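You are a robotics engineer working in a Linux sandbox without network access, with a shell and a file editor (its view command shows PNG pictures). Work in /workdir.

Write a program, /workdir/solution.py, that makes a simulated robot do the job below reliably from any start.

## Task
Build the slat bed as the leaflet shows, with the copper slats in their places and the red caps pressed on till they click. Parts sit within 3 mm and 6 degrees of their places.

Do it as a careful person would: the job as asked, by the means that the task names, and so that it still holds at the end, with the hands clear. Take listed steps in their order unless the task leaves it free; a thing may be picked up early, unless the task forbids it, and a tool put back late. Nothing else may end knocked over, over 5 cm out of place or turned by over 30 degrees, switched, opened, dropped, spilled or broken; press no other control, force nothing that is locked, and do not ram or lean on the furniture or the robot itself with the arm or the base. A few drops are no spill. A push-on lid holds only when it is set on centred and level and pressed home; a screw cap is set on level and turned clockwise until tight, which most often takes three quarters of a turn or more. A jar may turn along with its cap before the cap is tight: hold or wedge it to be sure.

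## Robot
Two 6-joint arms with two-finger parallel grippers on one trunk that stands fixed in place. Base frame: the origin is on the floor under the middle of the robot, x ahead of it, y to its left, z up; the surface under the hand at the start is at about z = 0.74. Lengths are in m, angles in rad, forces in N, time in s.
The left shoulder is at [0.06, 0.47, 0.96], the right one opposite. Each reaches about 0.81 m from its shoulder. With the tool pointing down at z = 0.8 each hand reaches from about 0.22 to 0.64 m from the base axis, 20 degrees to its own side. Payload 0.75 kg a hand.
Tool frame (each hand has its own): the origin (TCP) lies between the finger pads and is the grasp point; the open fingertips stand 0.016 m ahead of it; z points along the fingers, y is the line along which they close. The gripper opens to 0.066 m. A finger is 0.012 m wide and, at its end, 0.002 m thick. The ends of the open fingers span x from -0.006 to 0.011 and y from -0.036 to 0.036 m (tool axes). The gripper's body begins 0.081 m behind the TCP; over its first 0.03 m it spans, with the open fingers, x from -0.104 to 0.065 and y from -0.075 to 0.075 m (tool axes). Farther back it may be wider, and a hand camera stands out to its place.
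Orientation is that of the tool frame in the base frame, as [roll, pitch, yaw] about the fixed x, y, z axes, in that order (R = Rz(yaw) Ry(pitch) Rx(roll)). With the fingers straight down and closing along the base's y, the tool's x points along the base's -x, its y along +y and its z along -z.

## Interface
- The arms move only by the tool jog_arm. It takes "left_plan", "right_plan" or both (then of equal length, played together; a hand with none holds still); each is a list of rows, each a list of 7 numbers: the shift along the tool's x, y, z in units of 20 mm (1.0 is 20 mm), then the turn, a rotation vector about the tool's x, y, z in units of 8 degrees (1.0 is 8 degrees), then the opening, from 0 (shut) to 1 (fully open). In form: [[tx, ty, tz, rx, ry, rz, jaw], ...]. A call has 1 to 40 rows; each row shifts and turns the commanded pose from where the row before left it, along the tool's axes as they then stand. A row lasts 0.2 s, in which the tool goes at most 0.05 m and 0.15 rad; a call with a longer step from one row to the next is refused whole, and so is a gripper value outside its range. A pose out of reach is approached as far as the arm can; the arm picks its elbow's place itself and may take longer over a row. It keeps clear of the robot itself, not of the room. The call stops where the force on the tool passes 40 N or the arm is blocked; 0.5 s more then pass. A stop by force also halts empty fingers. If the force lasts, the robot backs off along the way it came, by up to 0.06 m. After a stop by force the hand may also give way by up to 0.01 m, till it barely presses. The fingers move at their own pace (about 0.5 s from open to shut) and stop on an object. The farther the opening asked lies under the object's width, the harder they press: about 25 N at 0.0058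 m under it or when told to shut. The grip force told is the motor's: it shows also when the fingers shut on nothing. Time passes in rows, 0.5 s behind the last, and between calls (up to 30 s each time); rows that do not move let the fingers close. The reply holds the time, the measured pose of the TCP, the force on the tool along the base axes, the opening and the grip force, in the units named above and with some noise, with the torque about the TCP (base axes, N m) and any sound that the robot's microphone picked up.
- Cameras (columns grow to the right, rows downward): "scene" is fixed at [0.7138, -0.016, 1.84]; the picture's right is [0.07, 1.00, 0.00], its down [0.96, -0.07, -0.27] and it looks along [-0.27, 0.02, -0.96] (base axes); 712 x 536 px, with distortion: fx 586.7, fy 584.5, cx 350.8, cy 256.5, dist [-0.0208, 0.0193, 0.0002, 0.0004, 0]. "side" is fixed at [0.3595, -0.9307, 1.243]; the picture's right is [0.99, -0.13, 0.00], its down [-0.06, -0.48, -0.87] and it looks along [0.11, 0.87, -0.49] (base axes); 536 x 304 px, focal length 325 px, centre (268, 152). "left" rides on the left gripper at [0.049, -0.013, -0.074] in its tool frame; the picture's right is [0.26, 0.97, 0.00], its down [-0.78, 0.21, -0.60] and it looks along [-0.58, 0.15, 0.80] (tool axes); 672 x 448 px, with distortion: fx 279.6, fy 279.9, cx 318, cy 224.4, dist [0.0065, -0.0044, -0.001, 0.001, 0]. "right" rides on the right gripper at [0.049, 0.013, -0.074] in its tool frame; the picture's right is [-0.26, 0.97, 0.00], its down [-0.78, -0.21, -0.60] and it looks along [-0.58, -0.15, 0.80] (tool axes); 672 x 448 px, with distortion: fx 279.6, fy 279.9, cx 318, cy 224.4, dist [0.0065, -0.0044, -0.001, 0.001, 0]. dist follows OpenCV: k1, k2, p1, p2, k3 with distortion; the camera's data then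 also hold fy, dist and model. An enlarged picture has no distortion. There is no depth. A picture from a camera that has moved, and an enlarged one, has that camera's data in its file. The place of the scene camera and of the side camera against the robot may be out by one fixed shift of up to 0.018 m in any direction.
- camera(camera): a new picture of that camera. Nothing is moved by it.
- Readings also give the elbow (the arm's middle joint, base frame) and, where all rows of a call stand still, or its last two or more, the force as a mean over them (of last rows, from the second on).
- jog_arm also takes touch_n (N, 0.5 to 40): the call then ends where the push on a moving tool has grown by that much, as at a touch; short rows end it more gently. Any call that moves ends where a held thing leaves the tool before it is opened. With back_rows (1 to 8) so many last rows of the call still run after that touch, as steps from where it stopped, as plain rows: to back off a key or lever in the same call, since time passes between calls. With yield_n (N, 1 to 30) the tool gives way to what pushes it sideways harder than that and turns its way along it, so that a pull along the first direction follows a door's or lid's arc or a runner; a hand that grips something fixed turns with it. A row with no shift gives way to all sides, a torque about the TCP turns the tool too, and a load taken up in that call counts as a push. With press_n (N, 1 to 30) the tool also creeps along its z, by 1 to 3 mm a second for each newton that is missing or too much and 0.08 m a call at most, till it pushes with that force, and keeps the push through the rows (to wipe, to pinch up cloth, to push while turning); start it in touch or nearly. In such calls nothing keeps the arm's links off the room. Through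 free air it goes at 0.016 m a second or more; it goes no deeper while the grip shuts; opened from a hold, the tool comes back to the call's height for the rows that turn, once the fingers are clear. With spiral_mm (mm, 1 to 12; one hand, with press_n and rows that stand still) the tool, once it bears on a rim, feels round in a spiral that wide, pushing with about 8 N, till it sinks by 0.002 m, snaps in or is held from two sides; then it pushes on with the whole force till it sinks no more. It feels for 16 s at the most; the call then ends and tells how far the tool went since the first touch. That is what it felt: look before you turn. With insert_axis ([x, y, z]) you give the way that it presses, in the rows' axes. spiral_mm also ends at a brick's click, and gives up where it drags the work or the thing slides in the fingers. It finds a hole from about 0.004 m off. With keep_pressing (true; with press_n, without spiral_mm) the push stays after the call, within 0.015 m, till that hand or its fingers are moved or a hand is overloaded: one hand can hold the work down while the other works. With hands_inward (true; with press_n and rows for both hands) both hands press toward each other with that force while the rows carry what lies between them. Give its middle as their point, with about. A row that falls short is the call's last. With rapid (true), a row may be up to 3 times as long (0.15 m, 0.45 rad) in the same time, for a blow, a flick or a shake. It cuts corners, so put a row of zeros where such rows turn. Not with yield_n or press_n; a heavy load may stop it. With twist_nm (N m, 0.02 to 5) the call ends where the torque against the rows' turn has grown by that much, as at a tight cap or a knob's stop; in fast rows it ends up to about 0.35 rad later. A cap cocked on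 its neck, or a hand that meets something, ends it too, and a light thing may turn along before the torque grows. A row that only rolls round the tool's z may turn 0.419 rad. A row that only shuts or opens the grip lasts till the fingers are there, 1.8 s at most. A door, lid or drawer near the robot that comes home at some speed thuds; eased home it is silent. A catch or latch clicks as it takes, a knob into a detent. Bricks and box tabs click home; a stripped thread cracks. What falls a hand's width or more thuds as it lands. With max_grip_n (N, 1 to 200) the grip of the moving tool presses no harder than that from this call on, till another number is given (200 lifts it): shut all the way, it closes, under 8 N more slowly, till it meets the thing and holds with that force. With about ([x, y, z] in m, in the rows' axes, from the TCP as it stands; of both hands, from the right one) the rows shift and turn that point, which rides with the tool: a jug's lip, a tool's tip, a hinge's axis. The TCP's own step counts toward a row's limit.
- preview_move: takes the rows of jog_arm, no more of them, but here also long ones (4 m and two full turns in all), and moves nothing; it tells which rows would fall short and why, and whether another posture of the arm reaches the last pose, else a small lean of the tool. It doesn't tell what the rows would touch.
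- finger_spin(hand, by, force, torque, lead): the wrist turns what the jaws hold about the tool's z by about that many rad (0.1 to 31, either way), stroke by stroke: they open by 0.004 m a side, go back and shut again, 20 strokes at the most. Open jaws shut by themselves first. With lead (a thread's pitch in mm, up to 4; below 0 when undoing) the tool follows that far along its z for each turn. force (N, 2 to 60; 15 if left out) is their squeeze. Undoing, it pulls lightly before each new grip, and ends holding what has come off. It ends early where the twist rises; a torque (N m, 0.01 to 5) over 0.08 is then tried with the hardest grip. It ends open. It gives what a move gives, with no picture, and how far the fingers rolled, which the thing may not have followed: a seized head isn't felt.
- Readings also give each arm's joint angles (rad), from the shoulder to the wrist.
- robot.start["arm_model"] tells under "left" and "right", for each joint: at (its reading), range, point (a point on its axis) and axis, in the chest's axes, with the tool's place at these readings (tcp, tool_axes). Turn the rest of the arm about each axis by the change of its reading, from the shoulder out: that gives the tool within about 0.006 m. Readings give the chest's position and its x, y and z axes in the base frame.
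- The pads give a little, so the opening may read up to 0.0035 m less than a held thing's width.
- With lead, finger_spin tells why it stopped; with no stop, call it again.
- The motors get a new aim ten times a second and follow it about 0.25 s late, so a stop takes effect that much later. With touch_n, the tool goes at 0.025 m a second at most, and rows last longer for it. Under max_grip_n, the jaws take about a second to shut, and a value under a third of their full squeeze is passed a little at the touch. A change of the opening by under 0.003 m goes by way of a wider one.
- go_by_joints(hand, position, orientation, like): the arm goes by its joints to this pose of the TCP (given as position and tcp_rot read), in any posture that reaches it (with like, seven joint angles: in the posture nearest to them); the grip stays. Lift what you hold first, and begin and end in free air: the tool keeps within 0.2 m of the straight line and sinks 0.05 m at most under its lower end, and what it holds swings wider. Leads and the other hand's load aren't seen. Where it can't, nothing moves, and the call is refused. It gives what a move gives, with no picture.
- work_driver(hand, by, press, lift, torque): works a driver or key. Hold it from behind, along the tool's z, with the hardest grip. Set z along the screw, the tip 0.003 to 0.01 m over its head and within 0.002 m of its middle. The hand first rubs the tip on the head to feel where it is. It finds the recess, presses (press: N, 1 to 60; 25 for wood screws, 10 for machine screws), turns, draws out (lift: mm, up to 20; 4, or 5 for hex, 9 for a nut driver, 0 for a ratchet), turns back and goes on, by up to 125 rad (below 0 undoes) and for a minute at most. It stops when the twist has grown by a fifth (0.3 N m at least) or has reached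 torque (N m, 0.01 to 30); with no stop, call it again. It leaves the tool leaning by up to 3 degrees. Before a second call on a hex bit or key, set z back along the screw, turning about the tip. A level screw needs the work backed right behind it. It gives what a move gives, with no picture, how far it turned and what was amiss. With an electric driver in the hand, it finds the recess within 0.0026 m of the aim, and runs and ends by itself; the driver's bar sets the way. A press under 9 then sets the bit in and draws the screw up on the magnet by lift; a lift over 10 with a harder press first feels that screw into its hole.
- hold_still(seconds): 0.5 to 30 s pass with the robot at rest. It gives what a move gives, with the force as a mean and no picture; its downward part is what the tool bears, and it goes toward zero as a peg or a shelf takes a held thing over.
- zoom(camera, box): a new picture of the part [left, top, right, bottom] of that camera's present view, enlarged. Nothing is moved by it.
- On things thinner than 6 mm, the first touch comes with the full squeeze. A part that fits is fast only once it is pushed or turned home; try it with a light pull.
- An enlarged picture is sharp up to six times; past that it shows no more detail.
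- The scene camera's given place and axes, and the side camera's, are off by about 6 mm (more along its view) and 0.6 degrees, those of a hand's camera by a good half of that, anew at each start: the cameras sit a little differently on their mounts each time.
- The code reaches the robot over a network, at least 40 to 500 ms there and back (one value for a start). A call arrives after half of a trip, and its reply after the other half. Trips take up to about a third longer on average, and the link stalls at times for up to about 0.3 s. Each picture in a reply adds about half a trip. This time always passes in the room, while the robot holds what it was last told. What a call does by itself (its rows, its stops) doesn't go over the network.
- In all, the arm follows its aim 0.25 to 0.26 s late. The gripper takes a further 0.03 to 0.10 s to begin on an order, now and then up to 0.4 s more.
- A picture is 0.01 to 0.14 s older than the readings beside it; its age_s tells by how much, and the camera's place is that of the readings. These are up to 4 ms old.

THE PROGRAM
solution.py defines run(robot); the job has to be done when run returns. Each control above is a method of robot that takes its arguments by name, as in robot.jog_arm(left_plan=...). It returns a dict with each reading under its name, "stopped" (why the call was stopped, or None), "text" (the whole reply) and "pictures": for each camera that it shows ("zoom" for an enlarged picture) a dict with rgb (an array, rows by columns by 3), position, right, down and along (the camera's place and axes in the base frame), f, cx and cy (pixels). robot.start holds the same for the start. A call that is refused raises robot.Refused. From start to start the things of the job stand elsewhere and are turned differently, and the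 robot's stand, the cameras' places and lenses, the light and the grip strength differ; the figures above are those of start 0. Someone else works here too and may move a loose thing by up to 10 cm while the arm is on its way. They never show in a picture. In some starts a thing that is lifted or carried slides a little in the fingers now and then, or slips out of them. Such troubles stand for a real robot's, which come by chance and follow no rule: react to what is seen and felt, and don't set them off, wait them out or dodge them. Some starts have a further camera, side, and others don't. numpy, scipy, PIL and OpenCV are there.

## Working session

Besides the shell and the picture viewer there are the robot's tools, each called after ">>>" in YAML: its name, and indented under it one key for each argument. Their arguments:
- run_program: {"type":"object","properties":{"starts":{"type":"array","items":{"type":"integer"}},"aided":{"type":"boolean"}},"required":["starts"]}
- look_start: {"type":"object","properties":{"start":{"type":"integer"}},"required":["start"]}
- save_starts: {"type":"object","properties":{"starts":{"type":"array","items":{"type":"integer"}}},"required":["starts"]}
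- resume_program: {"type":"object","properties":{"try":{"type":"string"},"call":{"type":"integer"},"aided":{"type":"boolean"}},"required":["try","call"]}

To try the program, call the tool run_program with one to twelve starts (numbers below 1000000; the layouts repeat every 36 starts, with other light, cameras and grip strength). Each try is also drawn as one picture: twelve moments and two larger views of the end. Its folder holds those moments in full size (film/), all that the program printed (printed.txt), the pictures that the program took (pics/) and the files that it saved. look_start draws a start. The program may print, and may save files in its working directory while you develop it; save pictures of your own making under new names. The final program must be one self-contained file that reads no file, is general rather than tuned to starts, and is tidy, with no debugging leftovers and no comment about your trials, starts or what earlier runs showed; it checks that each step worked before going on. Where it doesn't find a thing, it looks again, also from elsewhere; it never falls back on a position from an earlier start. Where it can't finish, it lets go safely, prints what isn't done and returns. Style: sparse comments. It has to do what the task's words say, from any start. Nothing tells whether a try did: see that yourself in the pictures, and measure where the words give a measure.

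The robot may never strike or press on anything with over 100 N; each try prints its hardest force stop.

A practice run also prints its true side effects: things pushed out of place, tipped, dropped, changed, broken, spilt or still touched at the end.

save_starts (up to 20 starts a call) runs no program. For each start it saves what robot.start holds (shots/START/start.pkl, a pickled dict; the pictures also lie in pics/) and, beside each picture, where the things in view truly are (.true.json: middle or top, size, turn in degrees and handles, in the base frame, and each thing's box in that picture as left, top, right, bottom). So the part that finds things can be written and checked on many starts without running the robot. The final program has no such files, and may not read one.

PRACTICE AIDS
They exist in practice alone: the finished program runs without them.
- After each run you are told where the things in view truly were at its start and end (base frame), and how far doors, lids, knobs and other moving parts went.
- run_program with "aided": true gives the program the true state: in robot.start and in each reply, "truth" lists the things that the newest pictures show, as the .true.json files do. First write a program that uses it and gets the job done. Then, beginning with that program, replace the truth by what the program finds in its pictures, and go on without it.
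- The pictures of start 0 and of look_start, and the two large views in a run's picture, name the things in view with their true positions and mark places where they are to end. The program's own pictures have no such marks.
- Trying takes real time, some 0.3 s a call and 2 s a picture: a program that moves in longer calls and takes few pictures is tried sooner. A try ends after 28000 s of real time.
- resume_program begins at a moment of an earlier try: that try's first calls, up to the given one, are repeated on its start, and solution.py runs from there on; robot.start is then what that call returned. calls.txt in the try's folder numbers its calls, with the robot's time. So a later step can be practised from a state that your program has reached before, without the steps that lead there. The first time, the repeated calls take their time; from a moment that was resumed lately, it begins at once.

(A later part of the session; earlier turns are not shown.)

```bash
cd /workdir; cat src/e_job.py
```

```text
# ---------------------------------------------------------------- the job

# seat: pose in the frame; entry: height over the seat at which the part begins to go in;
# depth: how far it is lowered from there to see whether it does
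Step = namedtuple("Step", "name kind seat entry depth")
# turn: the turn of the part, among those that leave it alike, in which the hand takes it
Leg = namedtuple("Leg", "arm turn end")


def seat(x, y, z, yaw=0.0):
    return flat(x * MM, y * MM, z * MM, yaw)


def leaflet():
    steel = [slot for slot in range(1, 11) if slot not in COPPER_SLOTS]
    slat_base = COMB_BASE + NOTCH_FLOOR
    steps = [Step("pan", PAN, seat(0, 0, FLOOR), 0, 0)]
    steps += [Step("comb", COMB, seat(0, y, COMB_BASE), (BLOCK_TOP - COMB_BASE) * MM, 0.015) for y in (COMB_Y, -COMB_Y)]
    steps += [Step(name, SLAT, seat(NOTCHES[slot - 1], 0, slat_base, np.pi / 2), (COMB_TOP - NOTCH_FLOOR) * MM, 0.012)
              for name, slots in (("copper slat", COPPER_SLOTS), ("steel slat", steel)) for slot in slots]
    steps += [Step("fence", FENCE, seat(0, y, BLOCK_TOP), (PIN_TOP - BLOCK_TOP) * MM, 0.009) for y in (PIN_Y, -PIN_Y)]
    steps += [Step("cap", CAP, seat(x, y, CAP_REST), (PIN_TOP - CAP_REST) * MM, 0.006)
              for x in (PIN_X, -PIN_X) for y in (PIN_Y, -PIN_Y)]
    return steps


ROUGH = spread((5, 5, 0.3), (0.1, 0.1, 1.5))
ROCKED = spread(1.5, (0.8, 0.5, 0.5))
IN_HOLDER = spread((1.2, 0.5, 0.3), (0.5, 0.1, 0.25))
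IN_PADS = spread((1.2, 0.25, 1.2), (0.4, 1.0, 0.25))
SLIP = spread((1.5, 0.05, 1.5), (0.1, 1.5, 0.05))
SETTLE = spread(1.5, (1.5, 0.7, 0.7))
TUMBLED = spread((5, 2, 2), (5, 1.5, 1.5))
EASY = 2.5                      # cost of a route that is neither steep nor far stretched


class Job(Cell):
    def __init__(self, robot):
        super().__init__(robot)
        self.todo = leaflet()
        self.frame = self.tray = self.rack = None
        self.edge = None
        self.tried = Counter()      # the grips used so far in the present step

    # ------------------------------------------------------------ finding things

    def add(self, name, shape, T, sigma, kind=None, parent=None):
        self.things.append(Thing(name, shape, Node(self.world, T, sigma, parent), kind))
        return self.things[-1]

    def parts(self, name):
        return [t for t in self.things if t.name.endswith(name)]

    def under(self, T):
        """The frame or trays over whose ground a pose lies."""
        return [t for t in self.things if t.kind is None and (abs((inv(t.T) @ T)[:2, 3]) < t.shape.high[:2]).all()]

    def grounded(self, T):
        """The pose set down on the floor of a tray or on the table."""
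        on_tray = any(t is not self.frame for t in self.under(T))
        return flat(T[0, 3], T[1, 3], TABLE + TRAY_FLOOR * MM * on_tray, yaw_of(T))

    def contents(self, holder):
        return [t for t in self.things if t.node.parent is holder.node]

    def places(self, thing, view):
        """Where an overview shows what may be the thing, on the table or a tray."""
        twins = [t for t in self.parts(thing.name) if t is not thing and t.T[2, 3] > TABLE - 0.01]
        old, eye = thing.T, view.node.T[:3, 3]
        for T in sorted(candidates(view, thing.name), key=lambda T: np.linalg.norm(T[:2, 3] - old[:2, 3]) > 0.15):
            ray = (raised(T, 0.012)[:3, 3] - eye) / (T[2, 3] + 0.012 - eye[2])
            if any(distance_to(*t.body, (eye + ray * (t.T[2, 3] + 0.01 - eye[2]))[None], 0.02) < 0.01 for t in twins):
                continue
            if thing.kind:
                T = self.grounded(T @ flat(0, 0, 0, yaw_of(self.tray.T) * (thing.kind is CAP)))
                body = [(thing.shape, raised(T, 0.002))]
                if not self.edge - 0.04 < T[0, 3] < self.bounds[0][1][0, 3] + 0.12 \
                        or gap(body, [self.bounds[0], self.rack.body]) <= 0 \
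                        or gap(body, [self.tray.body, self.frame.body], 0.3) >= 0.3:
                    continue
            elif any(t is not thing for t in self.under(T)):
                continue
            ahead = (self.frame.T[:3, 3] - T[:3, 3]) @ T[:3, 1] if thing is self.tray else old[:3, 0] @ T[:3, 0]
            yield T if ahead >= 0 else T @ flat(0, 0, 0, np.pi)

    def locate(self, thing, view, arm):
        """Tries the places where a thing has been and those an overview suggests, each with an enlarged picture."""
        old, parent = thing.node.local, thing.node.parent
        for T, holder in thing.homes + [(T, None) for T in self.places(thing, view)]:
            thing.node.reset(T, 2 * SETTLE if holder else ROUGH * (1, 1, 1, 1, 1, thing.kind is not CAP), holder)
            if holder is None:
                self.follow(thing, arm.camera if arm else self.scene)
            context = self.contents(thing) + [t for t in self.things if t.node is holder]
            close_up = self.shoot(arm, self.around(thing, 0.03))
            leeway = [] if thing.kind else [(thing.node, 3 * ROUGH)]
            if self.match(close_up, [thing] + context, leeway, 0.48 if thing.kind is PAN else 0.58) \
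                    or thing.kind is CAP and holder is None and self.identify(thing, [close_up], T, []):
                return True
        thing.node.reset(old, ROUGH, parent)
        return False

    def follow(self, thing, camera):
        """A place read off a picture shares that camera's error."""
        eye, at, S = camera.T[:3, 3], thing.T[:3, 3], camera.sensitivity()
        shift = S[:3] + np.cross(S[3:].T, at).T
        shift -= np.outer((at - eye) / (at - eye)[2], shift[2])
        shift -= np.outer(np.cross((0, 0, 1), at), S[5])
        G = np.eye(len(self.world.x))
        G[thing.node.slots] += np.linalg.solve(thing.node.axes(), np.vstack([shift, np.zeros((2, len(G))), S[5]]))
        self.world.cov = G @ self.world.cov @ G.T

    def overviews(self):
        """Pictures of the table: by the scene camera, then from above by each free hand."""
        for _ in range(2):
            self.park()
            yield self.shoot(), None
        for side, arm in itertools.product((0.4, 0.15, 0.6, -0.05), self.arms[::-1]):
            target = np.array([self.edge + 0.28, side * arm.outward, TABLE])
            options = [q for q in arm.viewpoints(target, (0.42, 0.35), (70, 55), (0, -30, 30))
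                       if gap(arm.bodies(q), self.bounds) > 0.015]
            if options and not arm.held:
                self.travel(arm, options[0], opening=FULL_OPENING)
                yield self.shoot(arm), arm

    def find(self, *missing):
        for view, arm in self.overviews():
            missing = [thing for thing in missing if not self.locate(thing, view, arm)]
            if not missing:
                return
        raise Trouble(f"cannot find the {missing[0].name}")

    def survey(self):
        away = flat(0, 0, 0)
        for arm in self.arms:
            self.jump(arm, arm.rest)
            self.choose_rest(arm)
        self.adrift = False
        self.park()
        self.edge = Chart(self.shoot(), 0).table_edge()
        self.frame = self.add("frame", FRAME, away, ROUGH)
        self.tray = self.add("tray", TRAY, away, ROUGH)
        self.rack = self.add("rack", RACK, away, ROUGH)
        for y in TRAY_COMBS:
            self.add("comb", COMB.shape, seat(0, y, HOLDER_FLOOR), IN_HOLDER, COMB, self.tray.node)
        for y in NOTCHES:
            self.add("slat", SLAT.shape, seat(0, y, HOLDER_FLOOR), IN_HOLDER, SLAT, self.rack.node)
        self.find(self.frame, self.tray, self.rack)
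        self.bounds = [self.backdrop(self.frame.T[1, 3] - 0.34)]
        self.tell_slats()
        self.find(*(self.add(kind.name, kind.shape, away, ROUGH, kind) for kind in (PAN, FENCE, FENCE)))
        self.close_bounds()

    def backdrop(self, y):
        return BACKDROP, flat(max(t.box()[:, 0].max() for t in self.things) + 0.04, y, TABLE)

    def close_bounds(self):
        """The first bound covers the leaflet behind the frame; beside it, parts may stand farther back."""
        sides = np.concatenate([thing.box()[:, 1] for thing in self.things])
        self.bounds[1:] = [self.backdrop(self.bounds[0][1][1, 3] - BACKDROP.high[1])]
        self.bounds += [(KERB, flat(0, y, TABLE)) for y in (sides.min() - 0.22, sides.max() + 0.22)]

    def find_caps(self):
        self.park()
        self.edge = Chart(self.shoot(), 0).table_edge()
        self.things = [t for t in self.things if t.kind is not CAP]
        self.find(*(self.add("cap", CAP.shape, flat(0, 0, 0), ROUGH, CAP) for _ in range(4)))
        self.close_bounds()

    def tell_slats(self):
        view = self.shoot(focus=self.around(self.rack))
        top = np.linspace((-0.055, 0, 0.034), (0.055, 0, 0.034), 40)

        def redness(slat):
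            colour = view.colour(carry(slat.T, top))
            return np.median(colour[:, 0] - colour[:, 2])

        for rank, slat in enumerate(sorted(self.parts("slat"), key=redness, reverse=True)):
            slat.name = "copper slat" if rank < len(COPPER_SLOTS) else "steel slat"

    def calibrate(self, arm):
        """Looks at known things from the postures in which the arm is least known."""
        supply = min((self.tray, self.rack), key=lambda t: np.linalg.norm(t.T[:3, 3] - arm.shoulder))
        middle = (self.frame.T[:3, 3] + supply.T[:3, 3]) / 2
        options = []
        for distances in ((0.24, 0.33), (0.42,), (0.5,), (0.6,)):
            if len(options) < 15:
                options += [(q, target) for target in (self.frame.T[:3, 3], middle)
                            for q in arm.viewpoints(target + (0, 0, 0.03), distances, (35, 55, 80), range(-60, 61, 30))
                            if gap(arm.bodies(q), self.bounds) > 0.015]

        def ignorance(option):
            now, arm.joints.q = arm.q, option[0]
            value = doubt(arm.tool, self.frame.node, carry(arm.T, [(0.15, 0, 0), (0, 0.15, 0), (-0.15, 0, 0)]))
            arm.joints.q = now
            return value

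        prior, shots = self.world.save(), []
        things = [self.frame, supply] + self.contents(supply) + self.parts("fence")
        for _ in range(min(6, len(options))):
            first = min(options, key=lambda o: strain(o[0]) + abs(o[0][3:]).max() / 3 + (o[1] is middle))
            q, _ = choice = max(options, key=ignorance) if shots else first
            options = [o for o in options if o is not choice]
            self.travel(arm, q)
            shots.append((arm.q, self.shoot(arm)))
            self.match(shots[-1][1], things if shots[1:] else things[:1])

        # A wrong first fit misleads all later ones, so each picture gets its turn to be the first.
        results = [self.replay(arm, prior, shots[i:] + shots[:i], things) for i in range(len(shots))]
        rating, best = max(results, key=lambda r: r[0], default=(0, prior))
        self.world.restore(best if rating > 0.55 else prior)
        arm.tool.fade(0, FLEX)
        if rating <= 0.55:
            raise Trouble(f"the {arm.side} camera does not make out the frame")

    def replay(self, arm, prior, shots, things):
        """How well pictures taken in earlier postures fit in this order, and the estimate they give."""
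        now, ratings = arm.q, []
        self.world.restore(prior)
        for arm.joints.q, view in shots:
            arm.tool.fade(0, FLEX)
            view.node.reset(pose(), JITTER, arm.camera)
            fit = self.fit_to(view, things if ratings else things[:1])
            ratings.append(self.rating(fit) - 0.002 * fit.z @ fit.z)
            if ratings[-1] > 0.5:
                fit.accept()
        arm.joints.q = now
        return np.mean(ratings), self.world.save()

    # ------------------------------------------------------------ planning

    def has_room(self, hold, opening, obstacles, room=1.5 * MM, margin=0.008):
        """Whether the fingers have so much room, and the rest of the hand so much margin."""
        hand = gripper(raised(hold.tool, hold.grip.spot.push / 2 * MM), opening)
        return lowest(hand) > TABLE + 1.5 * MM and gap(hand[1:], obstacles, margin) >= margin \
            and gap(hand[:1], obstacles, 0.002) >= room

    def route(self, part, goal, start=None, limit=np.inf):
        """The legs that take a part to a pose: one, or two with a handover. No goal: just a handover."""
        kind, obstacles = part.kind, self.bodies(part) + self.bounds
        holder = next((arm for arm in self.arms if arm.held is part and start is None), None)
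        starts, ends, verdicts = {}, {}, {}
        for arm in self.arms:
            choice = grips(kind)
            if arm is holder:
                choice = [Grip(inv(part.T) @ arm.T, arm.grip.spot)]
                starts[arm] = [Hold(0, choice[0], part.T, arm.T, arm.q)]
                verdicts[id(starts[arm][0])] = True
            else:
                starts[arm] = [] if holder else holds(arm, kind, righted(part.T) if start is None else start, choice)
            choice = [grip for grip in choice if grip.proper or goal is not None and goal[2, 2] < 0.5]
            if goal is None:
                ends[arm] = [Hold(grip.cost, grip, None, None, arm.rest) for grip in choice]
            else:
                ends[arm] = holds(arm, kind, goal, choice)

        def free(hold, opening):
            if id(hold) not in verdicts:
                verdicts[id(hold)] = hold.tool is None or self.has_room(hold, opening, obstacles)
            return verdicts[id(hold)]

        firsts = sorted(itertools.chain(*starts.values()), key=lambda hold: hold.cost)
        if kind is CAP and start is None and not any(free(hold, hold.grip.wide) for hold in firsts):
            verdicts.update({id(hold): self.has_room(hold, hold.grip.wide, obstacles, MM, 2 * MM) for hold in firsts})
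        options = [(a.cost + b.cost + 0.08 * abs(a.q - b.q).max(), arm, a, arm, b) for arm in self.arms
                   for a in starts[arm] for b in ends[arm] if a.grip is b.grip and goal is not None]
        if kind is not CAP:
            options += [(a.cost + b.cost + 2.5, arm, a, self.other(arm), b)
                        for arm in self.arms for a in starts[arm] for b in ends[self.other(arm)]]
        tries, shunned = itertools.count(), Counter({key: count - 1 for key, count in self.tried.items()})
        options.sort(key=lambda o: o[0] + shunned[o[1], o[2].grip] + shunned[o[3], o[4].grip])
        for cost, giver, first, taker, last in options:
            if cost > limit or not (free(first, first.grip.wide) and free(last, last.grip.width + kind.slack * MM)):
                continue
            taken = inv(part.T) @ first.at
            if giver is taker:
                return [Leg(giver, taken, last)]
            for turn in (0, 1):
                if grips_agree(first.grip, last.grip, turn) and next(tries) < 60:
                    if meeting := self.meeting(giver, first, taker, last, turn):
                        return [Leg(giver, taken, meeting), Leg(taker, flat(0, 0, 0, np.pi * turn), last)]
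        return None
< truncated lines 284-660 >
...     supply = np.mean([t.T[:3, 3] for t in self.parts(step.name) if t.seat is None], axis=0)
            home = min(self.arms, key=lambda a: np.linalg.norm(a.shoulder - supply))
            spot = centres + step.seat[0, 3] * lengthwise + step.seat[1, 3] * crosswise
            axis = crosswise if step.kind is SLAT else lengthwise
            costs = []
            for arm in self.arms:
                way = spot - arm.shoulder[:2]
                distance = np.linalg.norm(way, axis=1)
                along = distance if step.kind is CAP else abs((way * axis).sum(1))
                spare = reach ** 2 - distance ** 2 + along ** 2
                gain = {"cap": 0.1, "pan": 0.125}.get(step.name, 0.16)
                stretch = np.maximum(0, along - np.sqrt(np.maximum(spare, 0))) / gain
                costs.append(np.where((spare < 0) | (stretch > 1), 30 + 100 * distance, stretch ** 2)
                             + 0.35 * (arm is not home))
            total = total + np.minimum(*costs)
        return total

    def frame_goal(self):
        """The place for the frame that best trades reach against the way there."""
        here = self.frame.T
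        moves = corners(np.arange(-0.2, 0.021, 0.01), np.arange(-0.08, 0.081, 0.01), np.radians(range(-30, 31, 10)))
        moves[abs(moves) < 1e-9] = 0
        centres, yaws = here[:2, 3] + moves[:, :2], yaw_of(here) + moves[:, 2]
        fixed = [t for t in self.things if t.kind is not CAP and self.frame.node not in t.node.lineage()]
        points = np.vstack([carry(t.T, t.shape.skin[::3])[:, :2] for t in fixed])
        points = points[np.linalg.norm(points - here[:2, 3], axis=1) < 0.4]

        def room(move):
            local = (points - here[:2, 3] - move[:2]) @ rot_z(yaw_of(here) + move[2])[:2, :2]
            return (abs(local) - FRAME.high[:2]).max(1).min()

        near_side = centres[:, 0] - np.c_[abs(np.cos(yaws)), abs(np.sin(yaws))] @ FRAME.high[:2]
        effort = 1.5 * moves.any(1) + 10 * np.linalg.norm(moves[:, :2], axis=1) + 5 * abs(moves[:, 2])
        overhang = 30 * np.maximum(0, self.edge - near_side) + 100 * (centres[:, 0] < self.edge + 0.06)
        cost = self.reach_cost(centres, yaws, 0.585) + effort + overhang
        needed = min(0.015, room(np.zeros(3)) - 2 * MM)
        best = next(i for i in np.argsort(cost) if all(room(moves[i] * share) >= needed for share in (1, 0.66, 0.33)))
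        return flat(*centres[best], TABLE, yaws[best]) if moves[best].any() else None

    def sliding_grips(self, goal):
        """Grips on the frame's walls, for both hands if they can, that pull it straight to the goal."""
        here, obstacles = self.frame.T, self.bodies(self.frame, *self.contents(self.frame)) + self.bounds
        pull = (goal - here)[:3, 3] + (-1e-3, 0, 0)
        pull /= np.linalg.norm(pull)
        options = {arm: [] for arm in self.arms}
        for arm, (kind, yaw) in itertools.product(self.arms, ((LONG_WALL, 0), (END_WALL, np.pi / 2))):
            for hold in holds(arm, kind, here @ flat(0, 0, 0, yaw), grips(kind)):
                last = goal @ inv(here) @ hold.tool
                q = arm.solve(last, 0.06)
                above = arm.solve(arm.lookout(hold.tool))
                if q is not None and above is not None and hold.tool[:3, 3] @ pull > here[:3, 3] @ pull - 0.05 \
                        and self.has_room(hold, hold.grip.wide, self.bodies() + self.bounds) \
                        and gap(gripper(last, 0.03), obstacles, 0.008) >= 0.008:
                    lever = hold.tool[:3, 3] - here[:3, 3]
                    options[arm].append((0.5 * (hold.cost + strain(q)) - 5 * lever @ pull, np.cross(pull, lever)[2],
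                                         arm, hold, (above, hold.q, q)))
        teams = [(a[0] + b[0] + ((a[1] + b[1]) / 0.07) ** 2 + (0.15 / (abs(a[1] - b[1]) + 0.02)) ** 2, (a, b))
                 for a, b in itertools.product(*options.values())]
        teams += [(a[0] + (a[1] / 0.03) ** 2 + 12, (a,)) for arm in self.arms for a in options[arm]]
        for _, team in sorted(teams, key=lambda t: t[0]):
            if len(team) == 1 or all(gap(self.arms[0].bodies(a, 0.04), self.arms[1].bodies(b, 0.04)) >= 0.02
                                     for a, b in itertools.product(team[0][-1], team[1][-1])):
                return [(arm, inv(here) @ hold.at, hold.grip) for _, _, arm, hold, _ in team]
        raise Trouble("the frame is out of reach")

    def slide(self, goal):
        team = self.sliding_grips(goal)
        hands, goal = [arm for arm, *_ in team], inv(self.frame.T) @ goal
        for arm, turn, grip in team:
            self.poise(arm, self.frame, turn @ grip.T)
            arm.busy = True
        for arm, turn, grip in team:
            self.grasp(arm, self.frame, turn, grip)
        goal, targets = self.frame.T @ goal, {arm: arm.T for arm in hands}
        for _ in range(14):
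            here = self.frame.T
            left = untwist(inv(here) @ goal)
            size = max(np.linalg.norm(left[:3]), abs(left[5]) * 0.2)
            if size < 0.006 or any(arm.miss(targets[arm], [PAD])[0] > 0.035 for arm in hands):
                break
            shift = here @ twist(left * min(1, 0.025 / size)) @ inv(here)
            before = np.mean([arm.T[:3, 3] for arm in hands], axis=0)
            self.send({arm: arm.lead([arm.need(between(T, shift @ T, share)) for share in eased(5)])
                       for arm, T in targets.items()})
            targets = {arm: shift @ T for arm, T in targets.items()}
            moved = np.mean([arm.T[:3, 3] for arm in hands], axis=0) - before
            self.frame.node.reset(flat(*(here[:2, 3] + moved[:2]), TABLE, yaw_of(here)), ROUGH)
            self.follow(self.frame, self.scene)
            if not any(self.match(self.shoot(arm, self.around(self.frame)), [self.frame]) for arm in [None] + hands):
                break
        self.send({arm: list(np.linspace(arm.aim, arm.q - trail(arm.q).mean(0), 4)[1:]) for arm in hands})
        for arm, _, grip in team:
            self.move(arm, [], grip.wide)
        for arm in hands:
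            self.move(arm, self.rise(arm))
            arm.busy = False
        self.frame.node.loosen(ROCKED)
        for camera in [None] + hands:
            self.match(self.shoot(camera, None if camera else self.around(self.frame)), [self.frame])

    def clear_away(self, cap, swept):
        """Moves a cap that the frame would hit or, far back where the hand has to lean, would screen."""
        def effort(T):
            stretch = min(np.linalg.norm((arm.shoulder - T[:3, 3])[:2]) for arm in self.arms)
            return np.linalg.norm((T - cap.T)[:2, 3]) + 5 * max(0, stretch - 0.55)

        room = 0.06 if cap.T[0, 3] > 0.6 else 0.02
        if gap([cap.body], swept, room) < room:
            self.move_cap(cap, sorted(self.free_spots(swept), key=effort)[:40])

    def place_frame(self):
        """Slides the frame to where every place in it can be reached, if it is not there."""
        for _ in range(3):
            goal = self.frame_goal()
            if goal is None:
                return
            swept = [(SWEEP, between(self.frame.T, goal, share)) for share in (0, 0.5, 1, 1.1)]
            for cap in self.parts("cap"):
                self.clear_away(cap, swept)
            self.slide(goal)

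    # ------------------------------------------------------------ the whole

    def hunt(self, part):
        """Makes sure of a part that may have fallen: where it was last, then back along the way it came."""
        guesses = [(part.node.local, part.node.parent)] + part.homes
        if part.kind is CAP:
            part.node.reset(min(self.places(part, self.shoot()), key=nearness(part.T), default=part.T), ROUGH)
        last, (home, holder) = part.T, (part.homes or guesses)[0]
        way = ((holder.T @ home if holder else home) - last)[:3, 3] * (1, 1, 0)
        for share in np.linspace(0, 1, 1 + round(np.linalg.norm(way) / 0.05))[:5]:
            spot = pose(share * way) @ last
            part.node.reset(spot, ROUGH)
            focus = self.around(part, 0.06 if part.kind is CAP else 0.08)
            views = [self.shoot(focus=focus)]
            for arm in sorted(self.arms, key=lambda a: np.linalg.norm(a.shoulder - spot[:3, 3])):
                self.watch(arm, part, np.eye(3)[2], (40, 55, 70))
            views += [self.shoot(arm, focus) for arm in self.arms]
            views = [view for view in views if (abs(view.pixel(spot[:3, 3]) / view.size - 0.5) < 0.45).all()]
            if views and self.identify(part, views, spot, guesses):
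                return True
            self.park()
        part.node.reset(last, ROUGH)
        return False

    def identify(self, part, views, last, guesses):
        """Fits the guesses, and what a search adds to them, to all views, and keeps the best."""
        guesses = [(T, SETTLE if holder else TUMBLED, holder) for T, holder in guesses]
        part.node.reset(flat(0, 0, 0), ROUGH)
        near = [t for t in self.things if distance_to(*t.body, last[None, :3, 3], 0.1) < 0.1]
        for view in views if near else []:
            self.match(view, sorted(near, key=lambda t: t.kind is not None)[:6])
        if part.kind is CAP:
            spot = min((T for view in views for T in self.places(part, view)), key=nearness(last), default=last)
            guesses = [guess for guess in guesses if guess[2]]
            guesses += [(T, spread((4, 4, 1), 0.1), None) for T in (spot, spot @ ON_HEAD)]
            guesses += [(spot @ flat(0, 0, 0, yaw) @ ON_SIDE, spread((1, 4, 4), (8, 0.1, 0)), None)
                        for yaw in np.radians(range(0, 360, 24))]
        else:
            for view in views:
                view.explain(self.bodies() + (view.arms or self.arm_bodies()))
            guesses += [(T, TUMBLED, None) for T in tumbles(part.shape, last, views)]
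        before, results = self.world.save(), []
        for T, sigma, holder in guesses:
            self.world.restore(before)
            part.node.reset(T, sigma, holder)
            for view in views:
                self.match(view, [part], least=0.3)
            fits = [self.fit_to(view, [part]) for view in views]
            rating = np.average([self.rating(fit) for fit in fits], weights=[fit.count[part] + 1 for fit in fits])
            rating += 0.03 * bool(holder) + 0.03 * (part.T[2, 2] > 0.99)
            if not holder and overlap(part.body, self.bodies(part)) > 0.1:
                rating = 0
            results.append((rating, T, holder, self.world.save()))
        rating, part.node.nominal, part.node.parent, best = max(results, key=lambda r: r[0])
        self.world.restore(best)
        if part.kind is not CAP and part.node.parent is None:
            self.align(part, views)
            if part.T[2, 3] < self.grounded(part.T)[2, 3] and part.T[2, 2] > 0.998:
                part.node.reset(self.grounded(part.T), ROUGH / 2)
        return rating > part.shape.usual - 0.12

    def free_hands(self):
        """Opens the empty hands and draws them back from the other; an arm that cannot lift its part sheds it."""
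        for arm in self.arms:
            arm.busy = False
            if arm.lost:
                arm.held.node.reset(self.grounded(arm.held.T), ROUGH)
                arm.held = None
        for arm in self.arms:
            if arm.held and arm.stalls > 3 and arm.T[0, 3] > self.edge:
                self.unload(arm)
            if not arm.held and arm.asked < FULL_OPENING:
                self.move(arm, [], min(FULL_OPENING, max(arm.asked, arm.opening + 0.007)))
            back = backed(arm.T, 0.07)
            if not arm.held and self.crowded(arm, [arm.q], 0.012) and arm.solve(back) is not None:
                self.move(arm, arm.line(back))

    def recover(self, afresh=False):
        """Frees the hands after a step went wrong, and makes sure of the frame and the part in question.

        afresh: a part that came from the table or a tray's floor is put back, to be gripped anew."""
        self.free_hands()
        self.park()
        for part in [arm.held for arm in self.arms if arm.held and afresh]:
            T, holder = part.homes[0]
            if holder is None and T[2, 2] > 0.99 and self.put(part, T):
                self.park()
        part = None if any(arm.held for arm in self.arms) else self.part
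        holders = [node for _, node in part.homes] + [part.node.parent] if part else []
        for thing in [self.frame] + [t for t in (self.tray, self.rack) if t.node in holders]:
            view = self.shoot(focus=self.around(thing))
            if not self.match(view, [thing] + self.contents(thing), [(thing.node, ROUGH)]):
                self.find(thing)
        if part and not self.hunt(part):
            self.find(part)
        self.close_bounds()

    def attempt(self, action, *args):
        troubles, self.tried = [], Counter()
        while len(troubles) < 11:
            try:
                if troubles:
                    self.recover(afresh=len(troubles) % 2 == 0)
                return action(*args)
            except FAULTS as trouble:
                troubles.append(trouble)
        raise troubles[-1]

    def order_caps(self):
        """The pins nearest to the caps come last: till then they can serve to pass a cap on."""
        supply = np.mean([cap.T[:3, 3] for cap in self.parts("cap")], axis=0)
        home = min((arm.shoulder for arm in self.arms), key=lambda at: np.linalg.norm(at - supply))
        self.todo[-4:] = sorted(self.todo[-4:], key=lambda s: -np.linalg.norm((self.frame.T @ s.seat)[:3, 3] - home))

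    def build(self):
        self.survey()
        for arm in self.arms:
            self.attempt(self.calibrate, arm)
        self.attempt(self.find_caps)
        self.attempt(self.place_frame)
        self.order_caps()
        while self.todo:
            self.attempt(self.fit, self.todo[0])
            self.todo.pop(0)
        self.attempt(self.park)

    def let_go(self):
        """Puts what is still held back where it came from, and takes the hands away."""
        with contextlib.suppress(*FAULTS):
            self.free_hands()
        for arm in self.arms:
            with contextlib.suppress(*FAULTS):
                if arm.held:
                    part, (T, holder) = arm.held, arm.held.homes[0]
                    if not self.put(part, holder.T @ T if holder else T):
                        self.put(part, self.grounded(part.T))
        for arm, action in itertools.product(self.arms, (self.unload, self.release)):
            with contextlib.suppress(*FAULTS):
                if arm.held:
                    action(arm)
        with contextlib.suppress(*FAULTS):
            self.park()


def run(robot):
    job = Job(robot)
    try:
        job.build()
    except (*FAULTS, robot.Refused) as trouble:
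        job.let_go()
        print(f"Stopped: {trouble}. Not in place: {', '.join(step.name for step in job.todo) or 'nothing'}.")
    else:
        print("The slat bed is built.")
```

```bash
cd /workdir; sed -n 283,662p src/e_job.py
```

```text
        return None

    def meeting(self, giver, first, taker, last, turn):
        """How the giver holds a part out so that the taker can reach its grip."""
        options, tilt = [], pose(R=rot_x(-first.grip.spot.roll / 2))
        for x, y, yaw in itertools.product((0.32, 0.39), (-0.08, 0, 0.08), np.radians(range(0, 360, 30))):
            pair = []
            for arm, hold, k in ((giver, first, 0), (taker, last, turn)):
                at = flat(x, y, CRUISE + 0.01, yaw) @ tilt @ flat(0, 0, 0, np.pi * k)
                tool = at @ hold.grip.T
                q = arm.solve(tool, 0.08)
                if q is None or arm.solve(backed(tool, 0.09), 0.02) is None:
                    break
                pair.append(Hold(strain(q) + 0.1 * abs(q - hold.q).max(), hold.grip, at, tool, q))
            else:
                options.append(pair)
        for a, b in sorted(options, key=lambda pair: pair[0].cost + pair[1].cost)[:6]:
            apart = gap(giver.bodies(a.q, a.grip.wide, False), taker.bodies(b.q, 0.03, False), 0.015)
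            if a.cost + b.cost < 2 and apart >= 0.015:
                return a
        return None

    def free_spots(self, keep_clear=()):
        """Places on the table or the trays where a cap can stand with room for the fingers."""
        ring = np.array(circle(0, 0, 0.003, 0.028, 12) + circle(0, 0, 0.003, 0.014, 6) + [(0, 0, 0.003)])
        outer = np.array(circle(0, 0, 0.03, 0.04, 16))
        span = np.vstack([self.tray.box(), self.rack.box()])
        bodies = self.bodies() + self.bounds + list(keep_clear)
        for x in np.arange(self.edge + 0.03, span[:, 0].max(), 0.02):
            for y in np.arange(span[:, 1].min(), span[:, 1].max(), 0.02):
                T = self.grounded(flat(x, y, TABLE))
                points = carry(T, np.vstack([ring, outer]))
                if all(distance_to(*body, points, 0.002) >= 0.002 for body in bodies):
                    yield T

    # ------------------------------------------------------------ taking and putting

    def neighbours(self, part):
        holder = next((t for t in self.things if t.node is part.node.parent), None)
        if holder is None:
            return []
        near = [t for t in self.contents(holder) if t is not part and gap([t.body], [part.body], 0.04) < 0.04]
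        return [holder] + near

    def poise(self, arm, thing, grip):
        """Looks at a thing from above the grip."""
        self.travel(arm, arm.need(arm.lookout(thing.T @ grip)), opening=FULL_OPENING)
        giver = self.other(arm)
        if giver.held is thing:
            node, sigma = giver.pads, SLIP
        else:
            upright = abs(thing.T[2, :3])
            shift = (1, 0.5, 0.2) if thing.node.parent else 1.5 - 1.3 * upright
            node, sigma = thing.node, spread(shift, 0.1 + 0.2 * upright)
        node.loosen(sigma)
        if not self.match(self.shoot(arm), [thing] + self.neighbours(thing), [(node, 4 * sigma)]):
            raise Trouble(f"the {thing.name} is not where it was")

    def grasp(self, arm, thing, turn, grip):
        tool, spot, up = thing.T @ turn @ grip.T, grip.spot, rot_x(grip.spot.roll)[:, 2]
        depth = ((thing.shape.box @ up).max() - spot.tip * MM + 0.005) / -(grip.T[:3, 2] @ up)
        self.move(arm, arm.line(backed(tool, depth), raised(tool, -spot.push * MM)), grip.wide)
        if max(arm.miss(tool, [PAD])) > 5 * MM:
            raise Trouble(f"the fingers do not get down to the {thing.name}")
        self.move(arm, [], 0)
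        if not max(0.8 * MM, grip.width - 3.5 * MM) < arm.opening < grip.width + 2.5 * MM:
            raise Trouble(f"the fingers missed the {thing.name}")

    def take(self, arm, part, turn, grip):
        giver = self.other(arm)
        self.poise(arm, part, turn @ grip.T)
        if giver.held is not part:
            part.homes = [(part.node.local, part.node.parent)]
        self.grasp(arm, part, turn, grip)
        slide = untwist(inv(part.T @ turn @ grip.T) @ arm.T) * (1, 0, 1, 0, 1, 0)
        arm.pads.reset(pose(PAD), IN_PADS if grip.proper else 2 * IN_PADS, arm.tool)
        part.node.reset(inv(grip.T @ twist(slide) @ pose(PAD)), spread(0, 0), arm.pads)
        arm.held, arm.grip, part.clicked = part, grip, False
        if giver.held is part:
            giver.held = None
            self.move(giver, [], giver.grip.wide)
            self.move(giver, giver.line(backed(giver.T, 0.08)))

    def fetch(self, part, legs):
        """Takes a part and hands it on if need be. Returns the hand that then has it."""
        self.part = part
        self.tried.update((leg.arm, leg.end.grip) for leg in legs)
        for arm, turn, end in legs:
            if arm.held is not part:
                self.take(arm, part, turn, end.grip)
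            if arm is not legs[-1].arm:
                self.travel(arm, end.q)
        return arm

    def release(self, arm, holder=None):
        part, arm.held = arm.held, None
        part.node.reset(part.T if holder is None else inv(holder.T) @ part.T, SETTLE, holder)
        self.move(arm, [], arm.grip.width + part.kind.slack * MM)

    def watch(self, watcher, part, normal, elevations=(18, 28, 40)):
        """Posts a free hand where its camera has a good view of one side of a part."""
        worker = self.other(watcher)
        busy, marks = worker.bodies(), carry(part.T, part.shape.skin[::max(1, len(part.shape.skin) // 40)])
        target, solid = marks.mean(0), worker.bodies(loaded=False) + self.bodies(part)

        def merit(q):
            own = watcher.bodies(q, FULL_OPENING)
            camera = own[0][1] @ watcher.camera.local
            local, sight = carry(inv(camera), marks), target - camera[:3, 3]
            in_view = (abs(local[:, :2]) < local[:, 2:] * (1.0, 0.7)).all(1)
            seen = in_view & ~hidden(camera[:3, 3], marks, solid + own[:1])
            distance = np.linalg.norm(sight)
            return seen.mean() * (0.3 + abs(sight @ normal) / distance) / np.sqrt(distance)

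        options = watcher.viewpoints(target, (0.27, 0.35, 0.45), elevations, (-75, -50, -25, 0, 25, 50))
        ranked = sorted([(merit(q) - 0.3 * strain(q), q) for q in options] + [(1.35 * merit(watcher.q), None)],
                        key=lambda o: -o[0])
        for _, q in ranked:
            if q is None:
                return self.move(watcher, [], FULL_OPENING) if watcher.asked < FULL_OPENING else None
            if gap(watcher.bodies(q, FULL_OPENING), busy + self.bounds, 0.04) >= 0.04 \
                    and not self.crowded(watcher, watcher.swing(watcher.q, q)):
                return self.travel(watcher, q, opening=FULL_OPENING)

    def inspect(self, arm, part):
        """Measures a part against the frame, with as many cameras as it takes."""
        context = [self.frame] + [t for t in self.contents(self.frame) if t.kind in (COMB, FENCE) and t is not part]
        focus, seen = self.around(part, 0.045 if part.kind is CAP else 0.025), 0
        node, sigma = (arm.pads, SLIP) if arm.held else (part.node, SETTLE)
        node.loosen(sigma)
        for camera, box in ((self.other(arm), focus), (arm, None), (None, focus)):
            seen += self.match(self.shoot(camera, box), [part] + context, [(node, 2.5 * sigma), (node, 6 * sigma)])
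            if seen > 1 and doubt(part.node, self.frame.node, part.box()) < 0.45 * MM:
                break
        if not seen:
            raise Trouble(f"lost sight of the {part.name}")

    def offsets(self, part, goal):
        """How far the lower corners of a part lie from a pose in the frame: along, across and over it."""
        ends = part.shape.box[::2] * (part.kind is not CAP, part.kind is PAN, 0)
        return carry(inv(goal) @ inv(self.frame.T) @ part.T, ends) - ends

    def sits(self, part, step):
        """Whether a part lies in a step's seat. Nothing guides the pan, so its middle is held to a closer limit."""
        offsets = min((self.offsets(part, step.seat @ flat(0, 0, 0, yaw)) for yaw in (0, np.pi)), key=np.linalg.norm)
        centred = step.kind is not PAN or np.linalg.norm(offsets.mean(0)) < (1.4 + 0.15 * sum(self.tried.values())) * MM
        return centred and abs(offsets).max() < 2.5 * MM and all(arm.held is not part for arm in self.arms)

    def check_hold(self, arm, part):
        """A part that lay loose may have been pushed along its length just before the fingers shut on it."""
        self.watch(self.other(arm), part, part.T[:3, 1])
        views = [self.shoot(camera, self.around(part, 0.1)) for camera in (self.other(arm), None)]
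        for view in views:
            self.match(view, [self.frame])
        if self.align(part, views):
            arm.pads.loosen(3 * SLIP)
            for view in views:
                self.match(view, [part])
            raise Trouble(f"the {part.name} is held at another place than was meant")

    def insert(self, arm, step, goal):
        """Lowers the held part into its seat; where it catches, lifts it and aims off by what it missed."""
        part, aim = arm.held, np.zeros(6)

        def tool_at(height):
            return self.frame.T @ raised(goal @ twist(aim), height) @ inv(part.T) @ arm.T

        def burden():
            q = arm.need(tool_at(hover))
            return strain(q) + overreach(q, step.kind)

        hover, engaged = step.entry + 0.014, max(0, step.entry - step.depth)
        over = arm.need(arm.drawn_in(tool_at(max(hover, CRUISE - (self.frame.T @ goal)[2, 3]))))
        if part.kind is not CAP and part.homes[0][1] is None:
            self.travel(arm, over)
            self.check_hold(arm, part)
        self.travel(arm, over, [tool_at(hover)])
        self.watch(self.other(arm), part, part.T[:3, 1])
        part.homes.append((goal, self.frame.node))
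        bearable = burden() + 2
        for tries in range(8):
            self.inspect(arm, part)
            way = [tool_at(step.entry + 0.004), tool_at(engaged)]
            if tries and step.kind is CAP:      # rubbed round on its pin, a cap finds the way on
                way += [pose(point) @ way[1] for point in circle(0, 0, 0, 3 * MM, 8)] + [tool_at(-3 * MM)]
            self.move(arm, arm.line(*way))
            self.inspect(arm, part)
            offsets, miss = self.offsets(part, goal), untwist(inv(self.frame.T @ goal) @ part.T)
            if offsets[:, 2].max() < engaged + max(0.002, step.depth / 2) \
                    and abs(offsets[:, :2]).max() < (3 if step.entry else 1.6) * MM:
                home = raised(arm.T, -offsets[:, 2].mean() - 1.5 * MM)
                if step.entry:
                    self.move(arm, arm.line(home))
                if arm.miss(home, [PAD])[1] < 6 * MM or step.kind is CAP:
                    return self.release(arm, self.frame.node)
            miss[0] -= np.clip(miss[4] / np.radians(2), -1, 1) * MM
            aim = np.clip(aim - miss * (0.6, 0.6, 0, 0, 0, 0.5), -spread(4, 1), spread(4, 1))
            if burden() > bearable:
                raise Trouble(f"the {part.name} has turned in the fingers")
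            self.move(arm, arm.line(raised(arm.T, 0.01), tool_at(hover)))
        raise Trouble(f"the {part.name} does not go in")

    def set_down(self, arm, T):
        part = arm.held
        tool = T @ inv(part.T) @ arm.T
        over = arm.drawn_in(raised(tool, CRUISE - T[2, 3]))
        self.travel(arm, arm.need(over), [raised(tool, 0.01), raised(tool, -2 * MM)])
        if arm.miss(tool, [PAD])[1] > 7 * MM:
            raise Trouble(f"the {part.name} does not get down to the table")
        self.release(arm)
        part.node.reset(self.grounded(part.T) if T[2, 2] > 0.5 else T, ROUGH / 2)

    def unload(self, arm):
        """Sinks the arm from its shoulder until what it holds bears on something, and lets go."""
        q = arm.q
        while lowest(arm.bodies(q)) > TABLE + 0.006 and q[1] - arm.q[1] < 0.025:
            q = q + (0, 0.012, 0, 0, -0.012, 0)
            self.move(arm, [q])
        self.release(arm)

    def put(self, part, T):
        """Sets a part down in a pose, if there is a way."""
        if legs := self.route(part, T):
            self.set_down(self.fetch(part, legs), legs[-1].end.at)
        return bool(legs)

    def stand_up(self, slat):
        """Pinches the end of a slat that leans on its neighbour, which brings it upright over its foot."""
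        foot = flat(*slat.T[:3, 3], yaw_of(slat.T))
        aside = 0.01 * (slat.T[:3, 2] @ foot[:3, 1]) * foot[:3, 1]
        play, obstacles = 2 * np.linalg.norm(aside), self.bodies() + self.bounds
        options = [(hold.cost - room / MM, arm, hold) for arm in self.arms
                   for hold in holds(arm, SLAT_END, pose(aside) @ foot, grips(SLAT_END))
                   for room in (1.5 * MM, 0, -1.5 * MM) if self.has_room(hold, hold.grip.wide + play, obstacles, room)]
        if not options:
            raise Trouble("a fallen slat is out of reach")
        _, arm, hold = min(options, key=lambda o: o[0])
        grip = inv(slat.T) @ hold.tool
        self.poise(arm, slat, grip)
        tool = slat.T @ grip
        self.move(arm, arm.line(backed(tool, 0.045), tool), hold.grip.wide + play)
        for share in (0.5, 1):
            self.move(arm, arm.line(pose(-share * aside) @ tool), hold.grip.wide + (1 - share) * play)
        self.move(arm, [], 0)
        self.move(arm, [], hold.grip.wide)
        slat.node.reset(foot, SETTLE)
        self.part = slat
        self.recover()

    def move_cap(self, cap, spots):
        """Stands a cap on one of the spots, or else lays it there, at best so that a hand can stand it up next."""
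        lying = [(T, T @ flat(0, 0, 0, yaw) @ ON_SIDE) for T in spots[::3] for yaw in np.radians(range(0, 360, 30))]
        handy = (side for T, side in lying if cap.T[2, 2] > -0.8 and self.route(cap, T, side))
        if not any(self.put(cap, T) for T in itertools.chain(spots, handy, (side for _, side in lying))):
            raise Trouble("no place to stand a cap")

    def fallen(self, cap):
        return next((not arm.grip.proper for arm in self.arms if arm.held is cap), cap.T[2, 2] < 0.8)

    def stand_cap(self, cap):
        self.part, handy = cap, flat(0.42, np.copysign(0.28, cap.T[1, 3]), TABLE)
        for _ in range(4):
            self.recover()
            if not self.fallen(cap):
                return
            self.move_cap(cap, sorted(self.free_spots(), key=nearness(handy))[:120:3])
        raise Trouble("a cap does not stand up")

    def relay(self, caps, goal):
        """Stands one of the caps on the table, or on a free pin, from where a hand can take it to the goal."""
        def remoteness(spot):
            return max(np.linalg.norm(arm.shoulder - spot[0][:3, 3]) for arm in self.arms) + 0.06 * bool(spot[1])

        spots = sorted(((T, None) for T in self.free_spots()), key=remoteness)[:30]
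        spots += [(self.frame.T @ step.seat, step) for step in self.todo[1:]
                  if not any(self.sits(cap, step) for cap in self.parts("cap"))]
        for cap, (T, step) in itertools.product(caps, sorted(spots, key=remoteness)):
            if self.route(cap, goal, T, EASY) and (legs := self.route(cap, T)):
                arm, at = self.fetch(cap, legs), legs[0].end.at
                self.insert(arm, step, inv(self.frame.T) @ at) if step else self.set_down(arm, at)
                return True
        return False

    def thumb(self, cap, top):
        """An arm and a pose in which its shut fingertips rest on a cap's top."""
        options = []
        for arm, heading, lean in itertools.product(self.arms, range(0, 360, 20), (0, 10, 20, 30, 40, 48)):
            R = pointing(np.radians(heading), np.radians(lean))
            tool = pose(top - R @ (0.009 if lean else 0.0035, 0, 0.0165), R)
            q = arm.solve(tool, 0.03)
            if q is not None and arm.solve(arm.lookout(tool)) is not None:
                options.append((strain(q) + (lean / 30) ** 2 + 0.3 * abs(q - arm.q).max(), arm, tool))
        for _, arm, tool in sorted(options, key=lambda o: o[0]):
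            if gap(gripper(raised(tool, 0.003), 0), self.bodies(cap) + self.bounds, 0.005) >= 0.005:
                return arm, tool
        raise Trouble("a cap is out of reach")

    def press(self, cap, step):
        """Pushes a cap down with the shut fingertips, harder and harder until it has clicked."""
        arm, tool = self.thumb(cap, carry(self.frame.T @ step.seat, (0, 0, (CAP_TOP - 0.5) * MM)))
        self.travel(arm, arm.need(arm.lookout(tool)), opening=0)
        self.move(arm, arm.line(raised(tool, 0.015), tool))
        easy, drift = arm.aim, np.zeros(3)
        for force in (8, 14, 19, 23, 27, 31):
            J = joint_axes(arm.q, pose(-links(arm.q)[2][:3, 3]))
            drift = drift + 0.7 * (arm.T - tool)[:3, 3] * (1, 1, 0)
            aim = easy - GIVE * J[2] * force - np.linalg.solve(J, np.r_[drift, 0, 0, 0])
            self.send({arm: list(np.linspace(arm.aim, aim, 4)[1:])})
            if cap.clicked and force > 15 or arm.miss(tool, [PAD])[0] > 0.008:
                break
        self.send({arm: list(np.linspace(arm.aim, easy, 4)[1:])})
        self.move(arm, arm.line(raised(tool, 0.02), arm.lookout(tool)))
        self.move(arm, [], FULL_OPENING)
        return arm

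    def fasten(self, cap, step):
        self.part = cap
        for _ in range(3):
            arm = self.press(cap, step)
            cap.node.loosen(spread((0.5, 0.5, 2), (1, 1, 0)))
            self.verify(arm, cap, step)
            if cap.clicked:
                return
        if self.offsets(cap, step.seat)[0, 2] > -0.7 * MM:
            raise Trouble("a cap does not click")

    def verify(self, arm, part, step):
        self.inspect(arm, part)
        if not self.sits(part, step):
            raise Trouble(f"the {part.name} does not sit right")

    def choose(self, step):
        """A loose part for a step and its route. If none has a good one, a part is first passed on."""
        def best(limit=np.inf):
            loose = [arm.held for arm in self.arms if arm.held] or [
                t for t in self.parts(step.name) if t.seat is None and not (t.kind is CAP and t.clicked)]
            loose.sort(key=lambda t: (t is not self.part, nearness(goal)(t.T)))
            return loose, next(((t, legs) for t in loose if (legs := self.route(t, goal, limit=limit))), None)

        for cap in filter(self.fallen, self.parts("cap") if step.kind is CAP else []):
            self.stand_cap(cap)
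        goal = self.frame.T @ step.seat
        loose, choice = best(EASY if step.kind is CAP else np.inf if self.part else 2 * MAKESHIFT)
        if choice is None:
            if step.kind is CAP:
                self.relay(loose, goal)
            elif legs := self.route(loose[0], None):
                self.fetch(loose[0], legs)
            elif leaning := [slat for slat in self.parts("slat") if 0.3 < slat.T[2, 2] < 0.97]:
                self.stand_up(leaning[0])
            _, choice = best()
        if choice is None:
            raise Trouble(f"no way to take a {step.name} to its place")
        return choice

    def fit(self, step):
        part = next((t for t in self.parts(step.name) if t.seat is None and self.sits(t, step)), None)
        if part is None:
            part, legs = self.choose(step)
            goal = inv(self.frame.T) @ legs[-1].end.at
            arm = self.fetch(part, legs)
            self.insert(arm, step, goal)
            self.move(arm, self.rise(arm))
            self.move(arm, [], FULL_OPENING)
            self.verify(arm, part, step)
        if step.kind is CAP:
            self.fasten(part, step)
        part.seat, self.part = step.seat, None

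    # ------------------------------------------------------------ the frame

    def reach_cost(self, centres, yaws, reach):
        """How awkward the remaining steps are with the frame at each of these places."""
        lengthwise = np.c_[np.cos(yaws), np.sin(yaws)]
        crosswise = lengthwise[:, ::-1] * (-1, 1)
        total = 0
        for step in self.todo:
            supply = np.mean([t.T[:3, 3] for t in self.parts(step.name) if t.seat is None], axis=0)
            home = min(self.arms, key=lambda a: np.linalg.norm(a.shoulder - supply))
            spot = centres + step.seat[0, 3] * lengthwise + step.seat[1, 3] * crosswise
```

```bash
cd /workdir; cat runs/059_start3164/calls.txt | cut -c1-420; echo; tail -70 runs/059_start3144/calls.txt | cut -c1-160; echo; tail -60 runs/059_start3166/calls.txt | cut -c1-160; ls runs/059_start3144/pics | tail -50
```

```text
1 9.1 s jog_arm
2 11.0 s jog_arm
3 19.9 s jog_arm
4 21.7 s jog_arm
5 22.7 s go_by_joints
6 23.8 s go_by_joints

589 1226.7 s jog_arm
590 1232.7 s jog_arm
591 1232.8 s zoom
592 1234.1 s camera
593 1234.3 s camera
594 1241.7 s jog_arm
595 1241.8 s camera
596 1249.3 s jog_arm
597 1249.4 s camera
598 1253.4 s jog_arm
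599 1253.5 s camera
600 1257.4 s jog_arm
601 1257.5 s camera
602 1262.1 s jog_arm
603 1262.2 s camera
604 1266.8 s jog_arm
605 1266.9 s camera
606 1272.8 s jog_arm
607 1278.9 s jog_arm
608 1279.0 s zoom
609 1280.3 s camera
610 1280.6 s camera
611 1287.9 s jog_arm
612 1288.0 s camera
613 1295.6 s jog_arm
614 1295.7 s camera
615 1299.7 s jog_arm
616 1299.8 s camera
617 1303.8 s jog_arm
618 1303.9 s camera
619 1308.5 s jog_arm
620 1308.6 s camera
621 1313.2 s jog_arm
622 1313.3 s camera
623 1319.2 s jog_arm
624 1325.4 s jog_arm
625 1325.5 s zoom
626 1326.7 s camera
627 1326.9 s camera
628 1334.3 s jog_arm
629 1334.3 s camera
630 1341.9 s jog_arm
631 1342.0 s camera
632 1346.0 s jog_arm
633 1346.1 s camera
634 1350.1 s jog_arm
635 1350.2 s camera
636 1354.7 s jog_arm
637 1355.0 s camera
638 1359.6 s jog_arm
639 1359.7 s camera
640 1365.6 s jog_arm
641 1371.7 s jog_arm
642 1371.8 s zoom
643 1373.2 s camera
644 1373.5 s camera
645 1381.0 s jog_arm
646 1381.1 s camera
647 1388.6 s jog_arm
648 1388.7 s camera
649 1392.7 s jog_arm
650 1392.8 s camera
651 1396.7 s jog_arm
652 1396.8 s camera
653 1401.4 s jog_arm
654 1401.5 s camera
655 1406.2 s jog_arm
656 1406.3 s camera
657 1412.2 s jog_arm
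658 1418.2 s jog_arm

421 981.0 s zoom
422 982.4 s hold_still
423 982.5 s camera
424 984.7 s jog_arm
425 985.9 s hold_still
426 986.0 s zoom
427 987.4 s hold_still
428 987.5 s camera
429 989.1 s jog_arm
430 990.8 s jog_arm
431 993.7 s jog_arm
432 995.3 s jog_arm
433 995.4 s zoom
434 995.8 s camera
435 1002.7 s jog_arm
436 1002.8 s camera
437 1006.9 s jog_arm
438 1008.5 s jog_arm
439 1017.2 s jog_arm
440 1021.6 s jog_arm
441 1027.3 s jog_arm
442 1036.1 s jog_arm
443 1037.2 s hold_still
444 1037.3 s zoom
445 1038.6 s hold_still
446 1038.8 s camera
447 1041.1 s jog_arm
448 1042.2 s hold_still
449 1042.3 s zoom
450 1043.8 s hold_still
451 1044.0 s camera
452 1052.8 s jog_arm
453 1061.5 s jog_arm
454 1065.4 s jog_arm
455 1066.5 s hold_still
456 1066.6 s zoom
457 1068.4 s hold_still
458 1068.5 s zoom
459 1070.3 s hold_still
460 1070.4 s zoom
461 1072.2 s hold_still
462 1072.3 s zoom
463 1074.2 s hold_still
464 1074.3 s zoom
465 1076.0 s hold_still
466 1076.1 s zoom
467 1077.8 s hold_still
468 1077.9 s zoom
469 1079.7 s hold_still
470 1079.9 s zoom
471 1081.9 s hold_still
472 1082.0 s zoom
473 1083.8 s hold_still
474 1083.9 s zoom
475 1093.3 s jog_arm
476 1095.9 s jog_arm
477 1097.5 s jog_arm
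478 1100.6 s jog_arm
479 1109.6 s jog_arm
480 1110.6 s jog_arm
658_scene.json
658_scene.png
660_right.json
660_right.png
662_left.json
662_left.png
664_right.json
664_right.png
666_left.json
666_left.png
668_right.json
668_right.png
670_left.json
670_left.png
673_zoom.json
673_zoom.png
674_scene.json
674_scene.png
675_scene.json
675_scene.png
677_right.json
677_right.png
679_left.json
679_left.png
681_right.json
681_right.png
683_left.json
683_left.png
685_right.json
685_right.png
687_left.json
687_left.png
690_zoom.json
690_zoom.png
691_scene.json
691_scene.png
692_scene.json
692_scene.png
694_right.json
694_right.png
696_left.json
696_left.png
698_right.json
698_right.png
700_left.json
700_left.png
702_right.json
702_right.png
704_left.json
704_left.png
```

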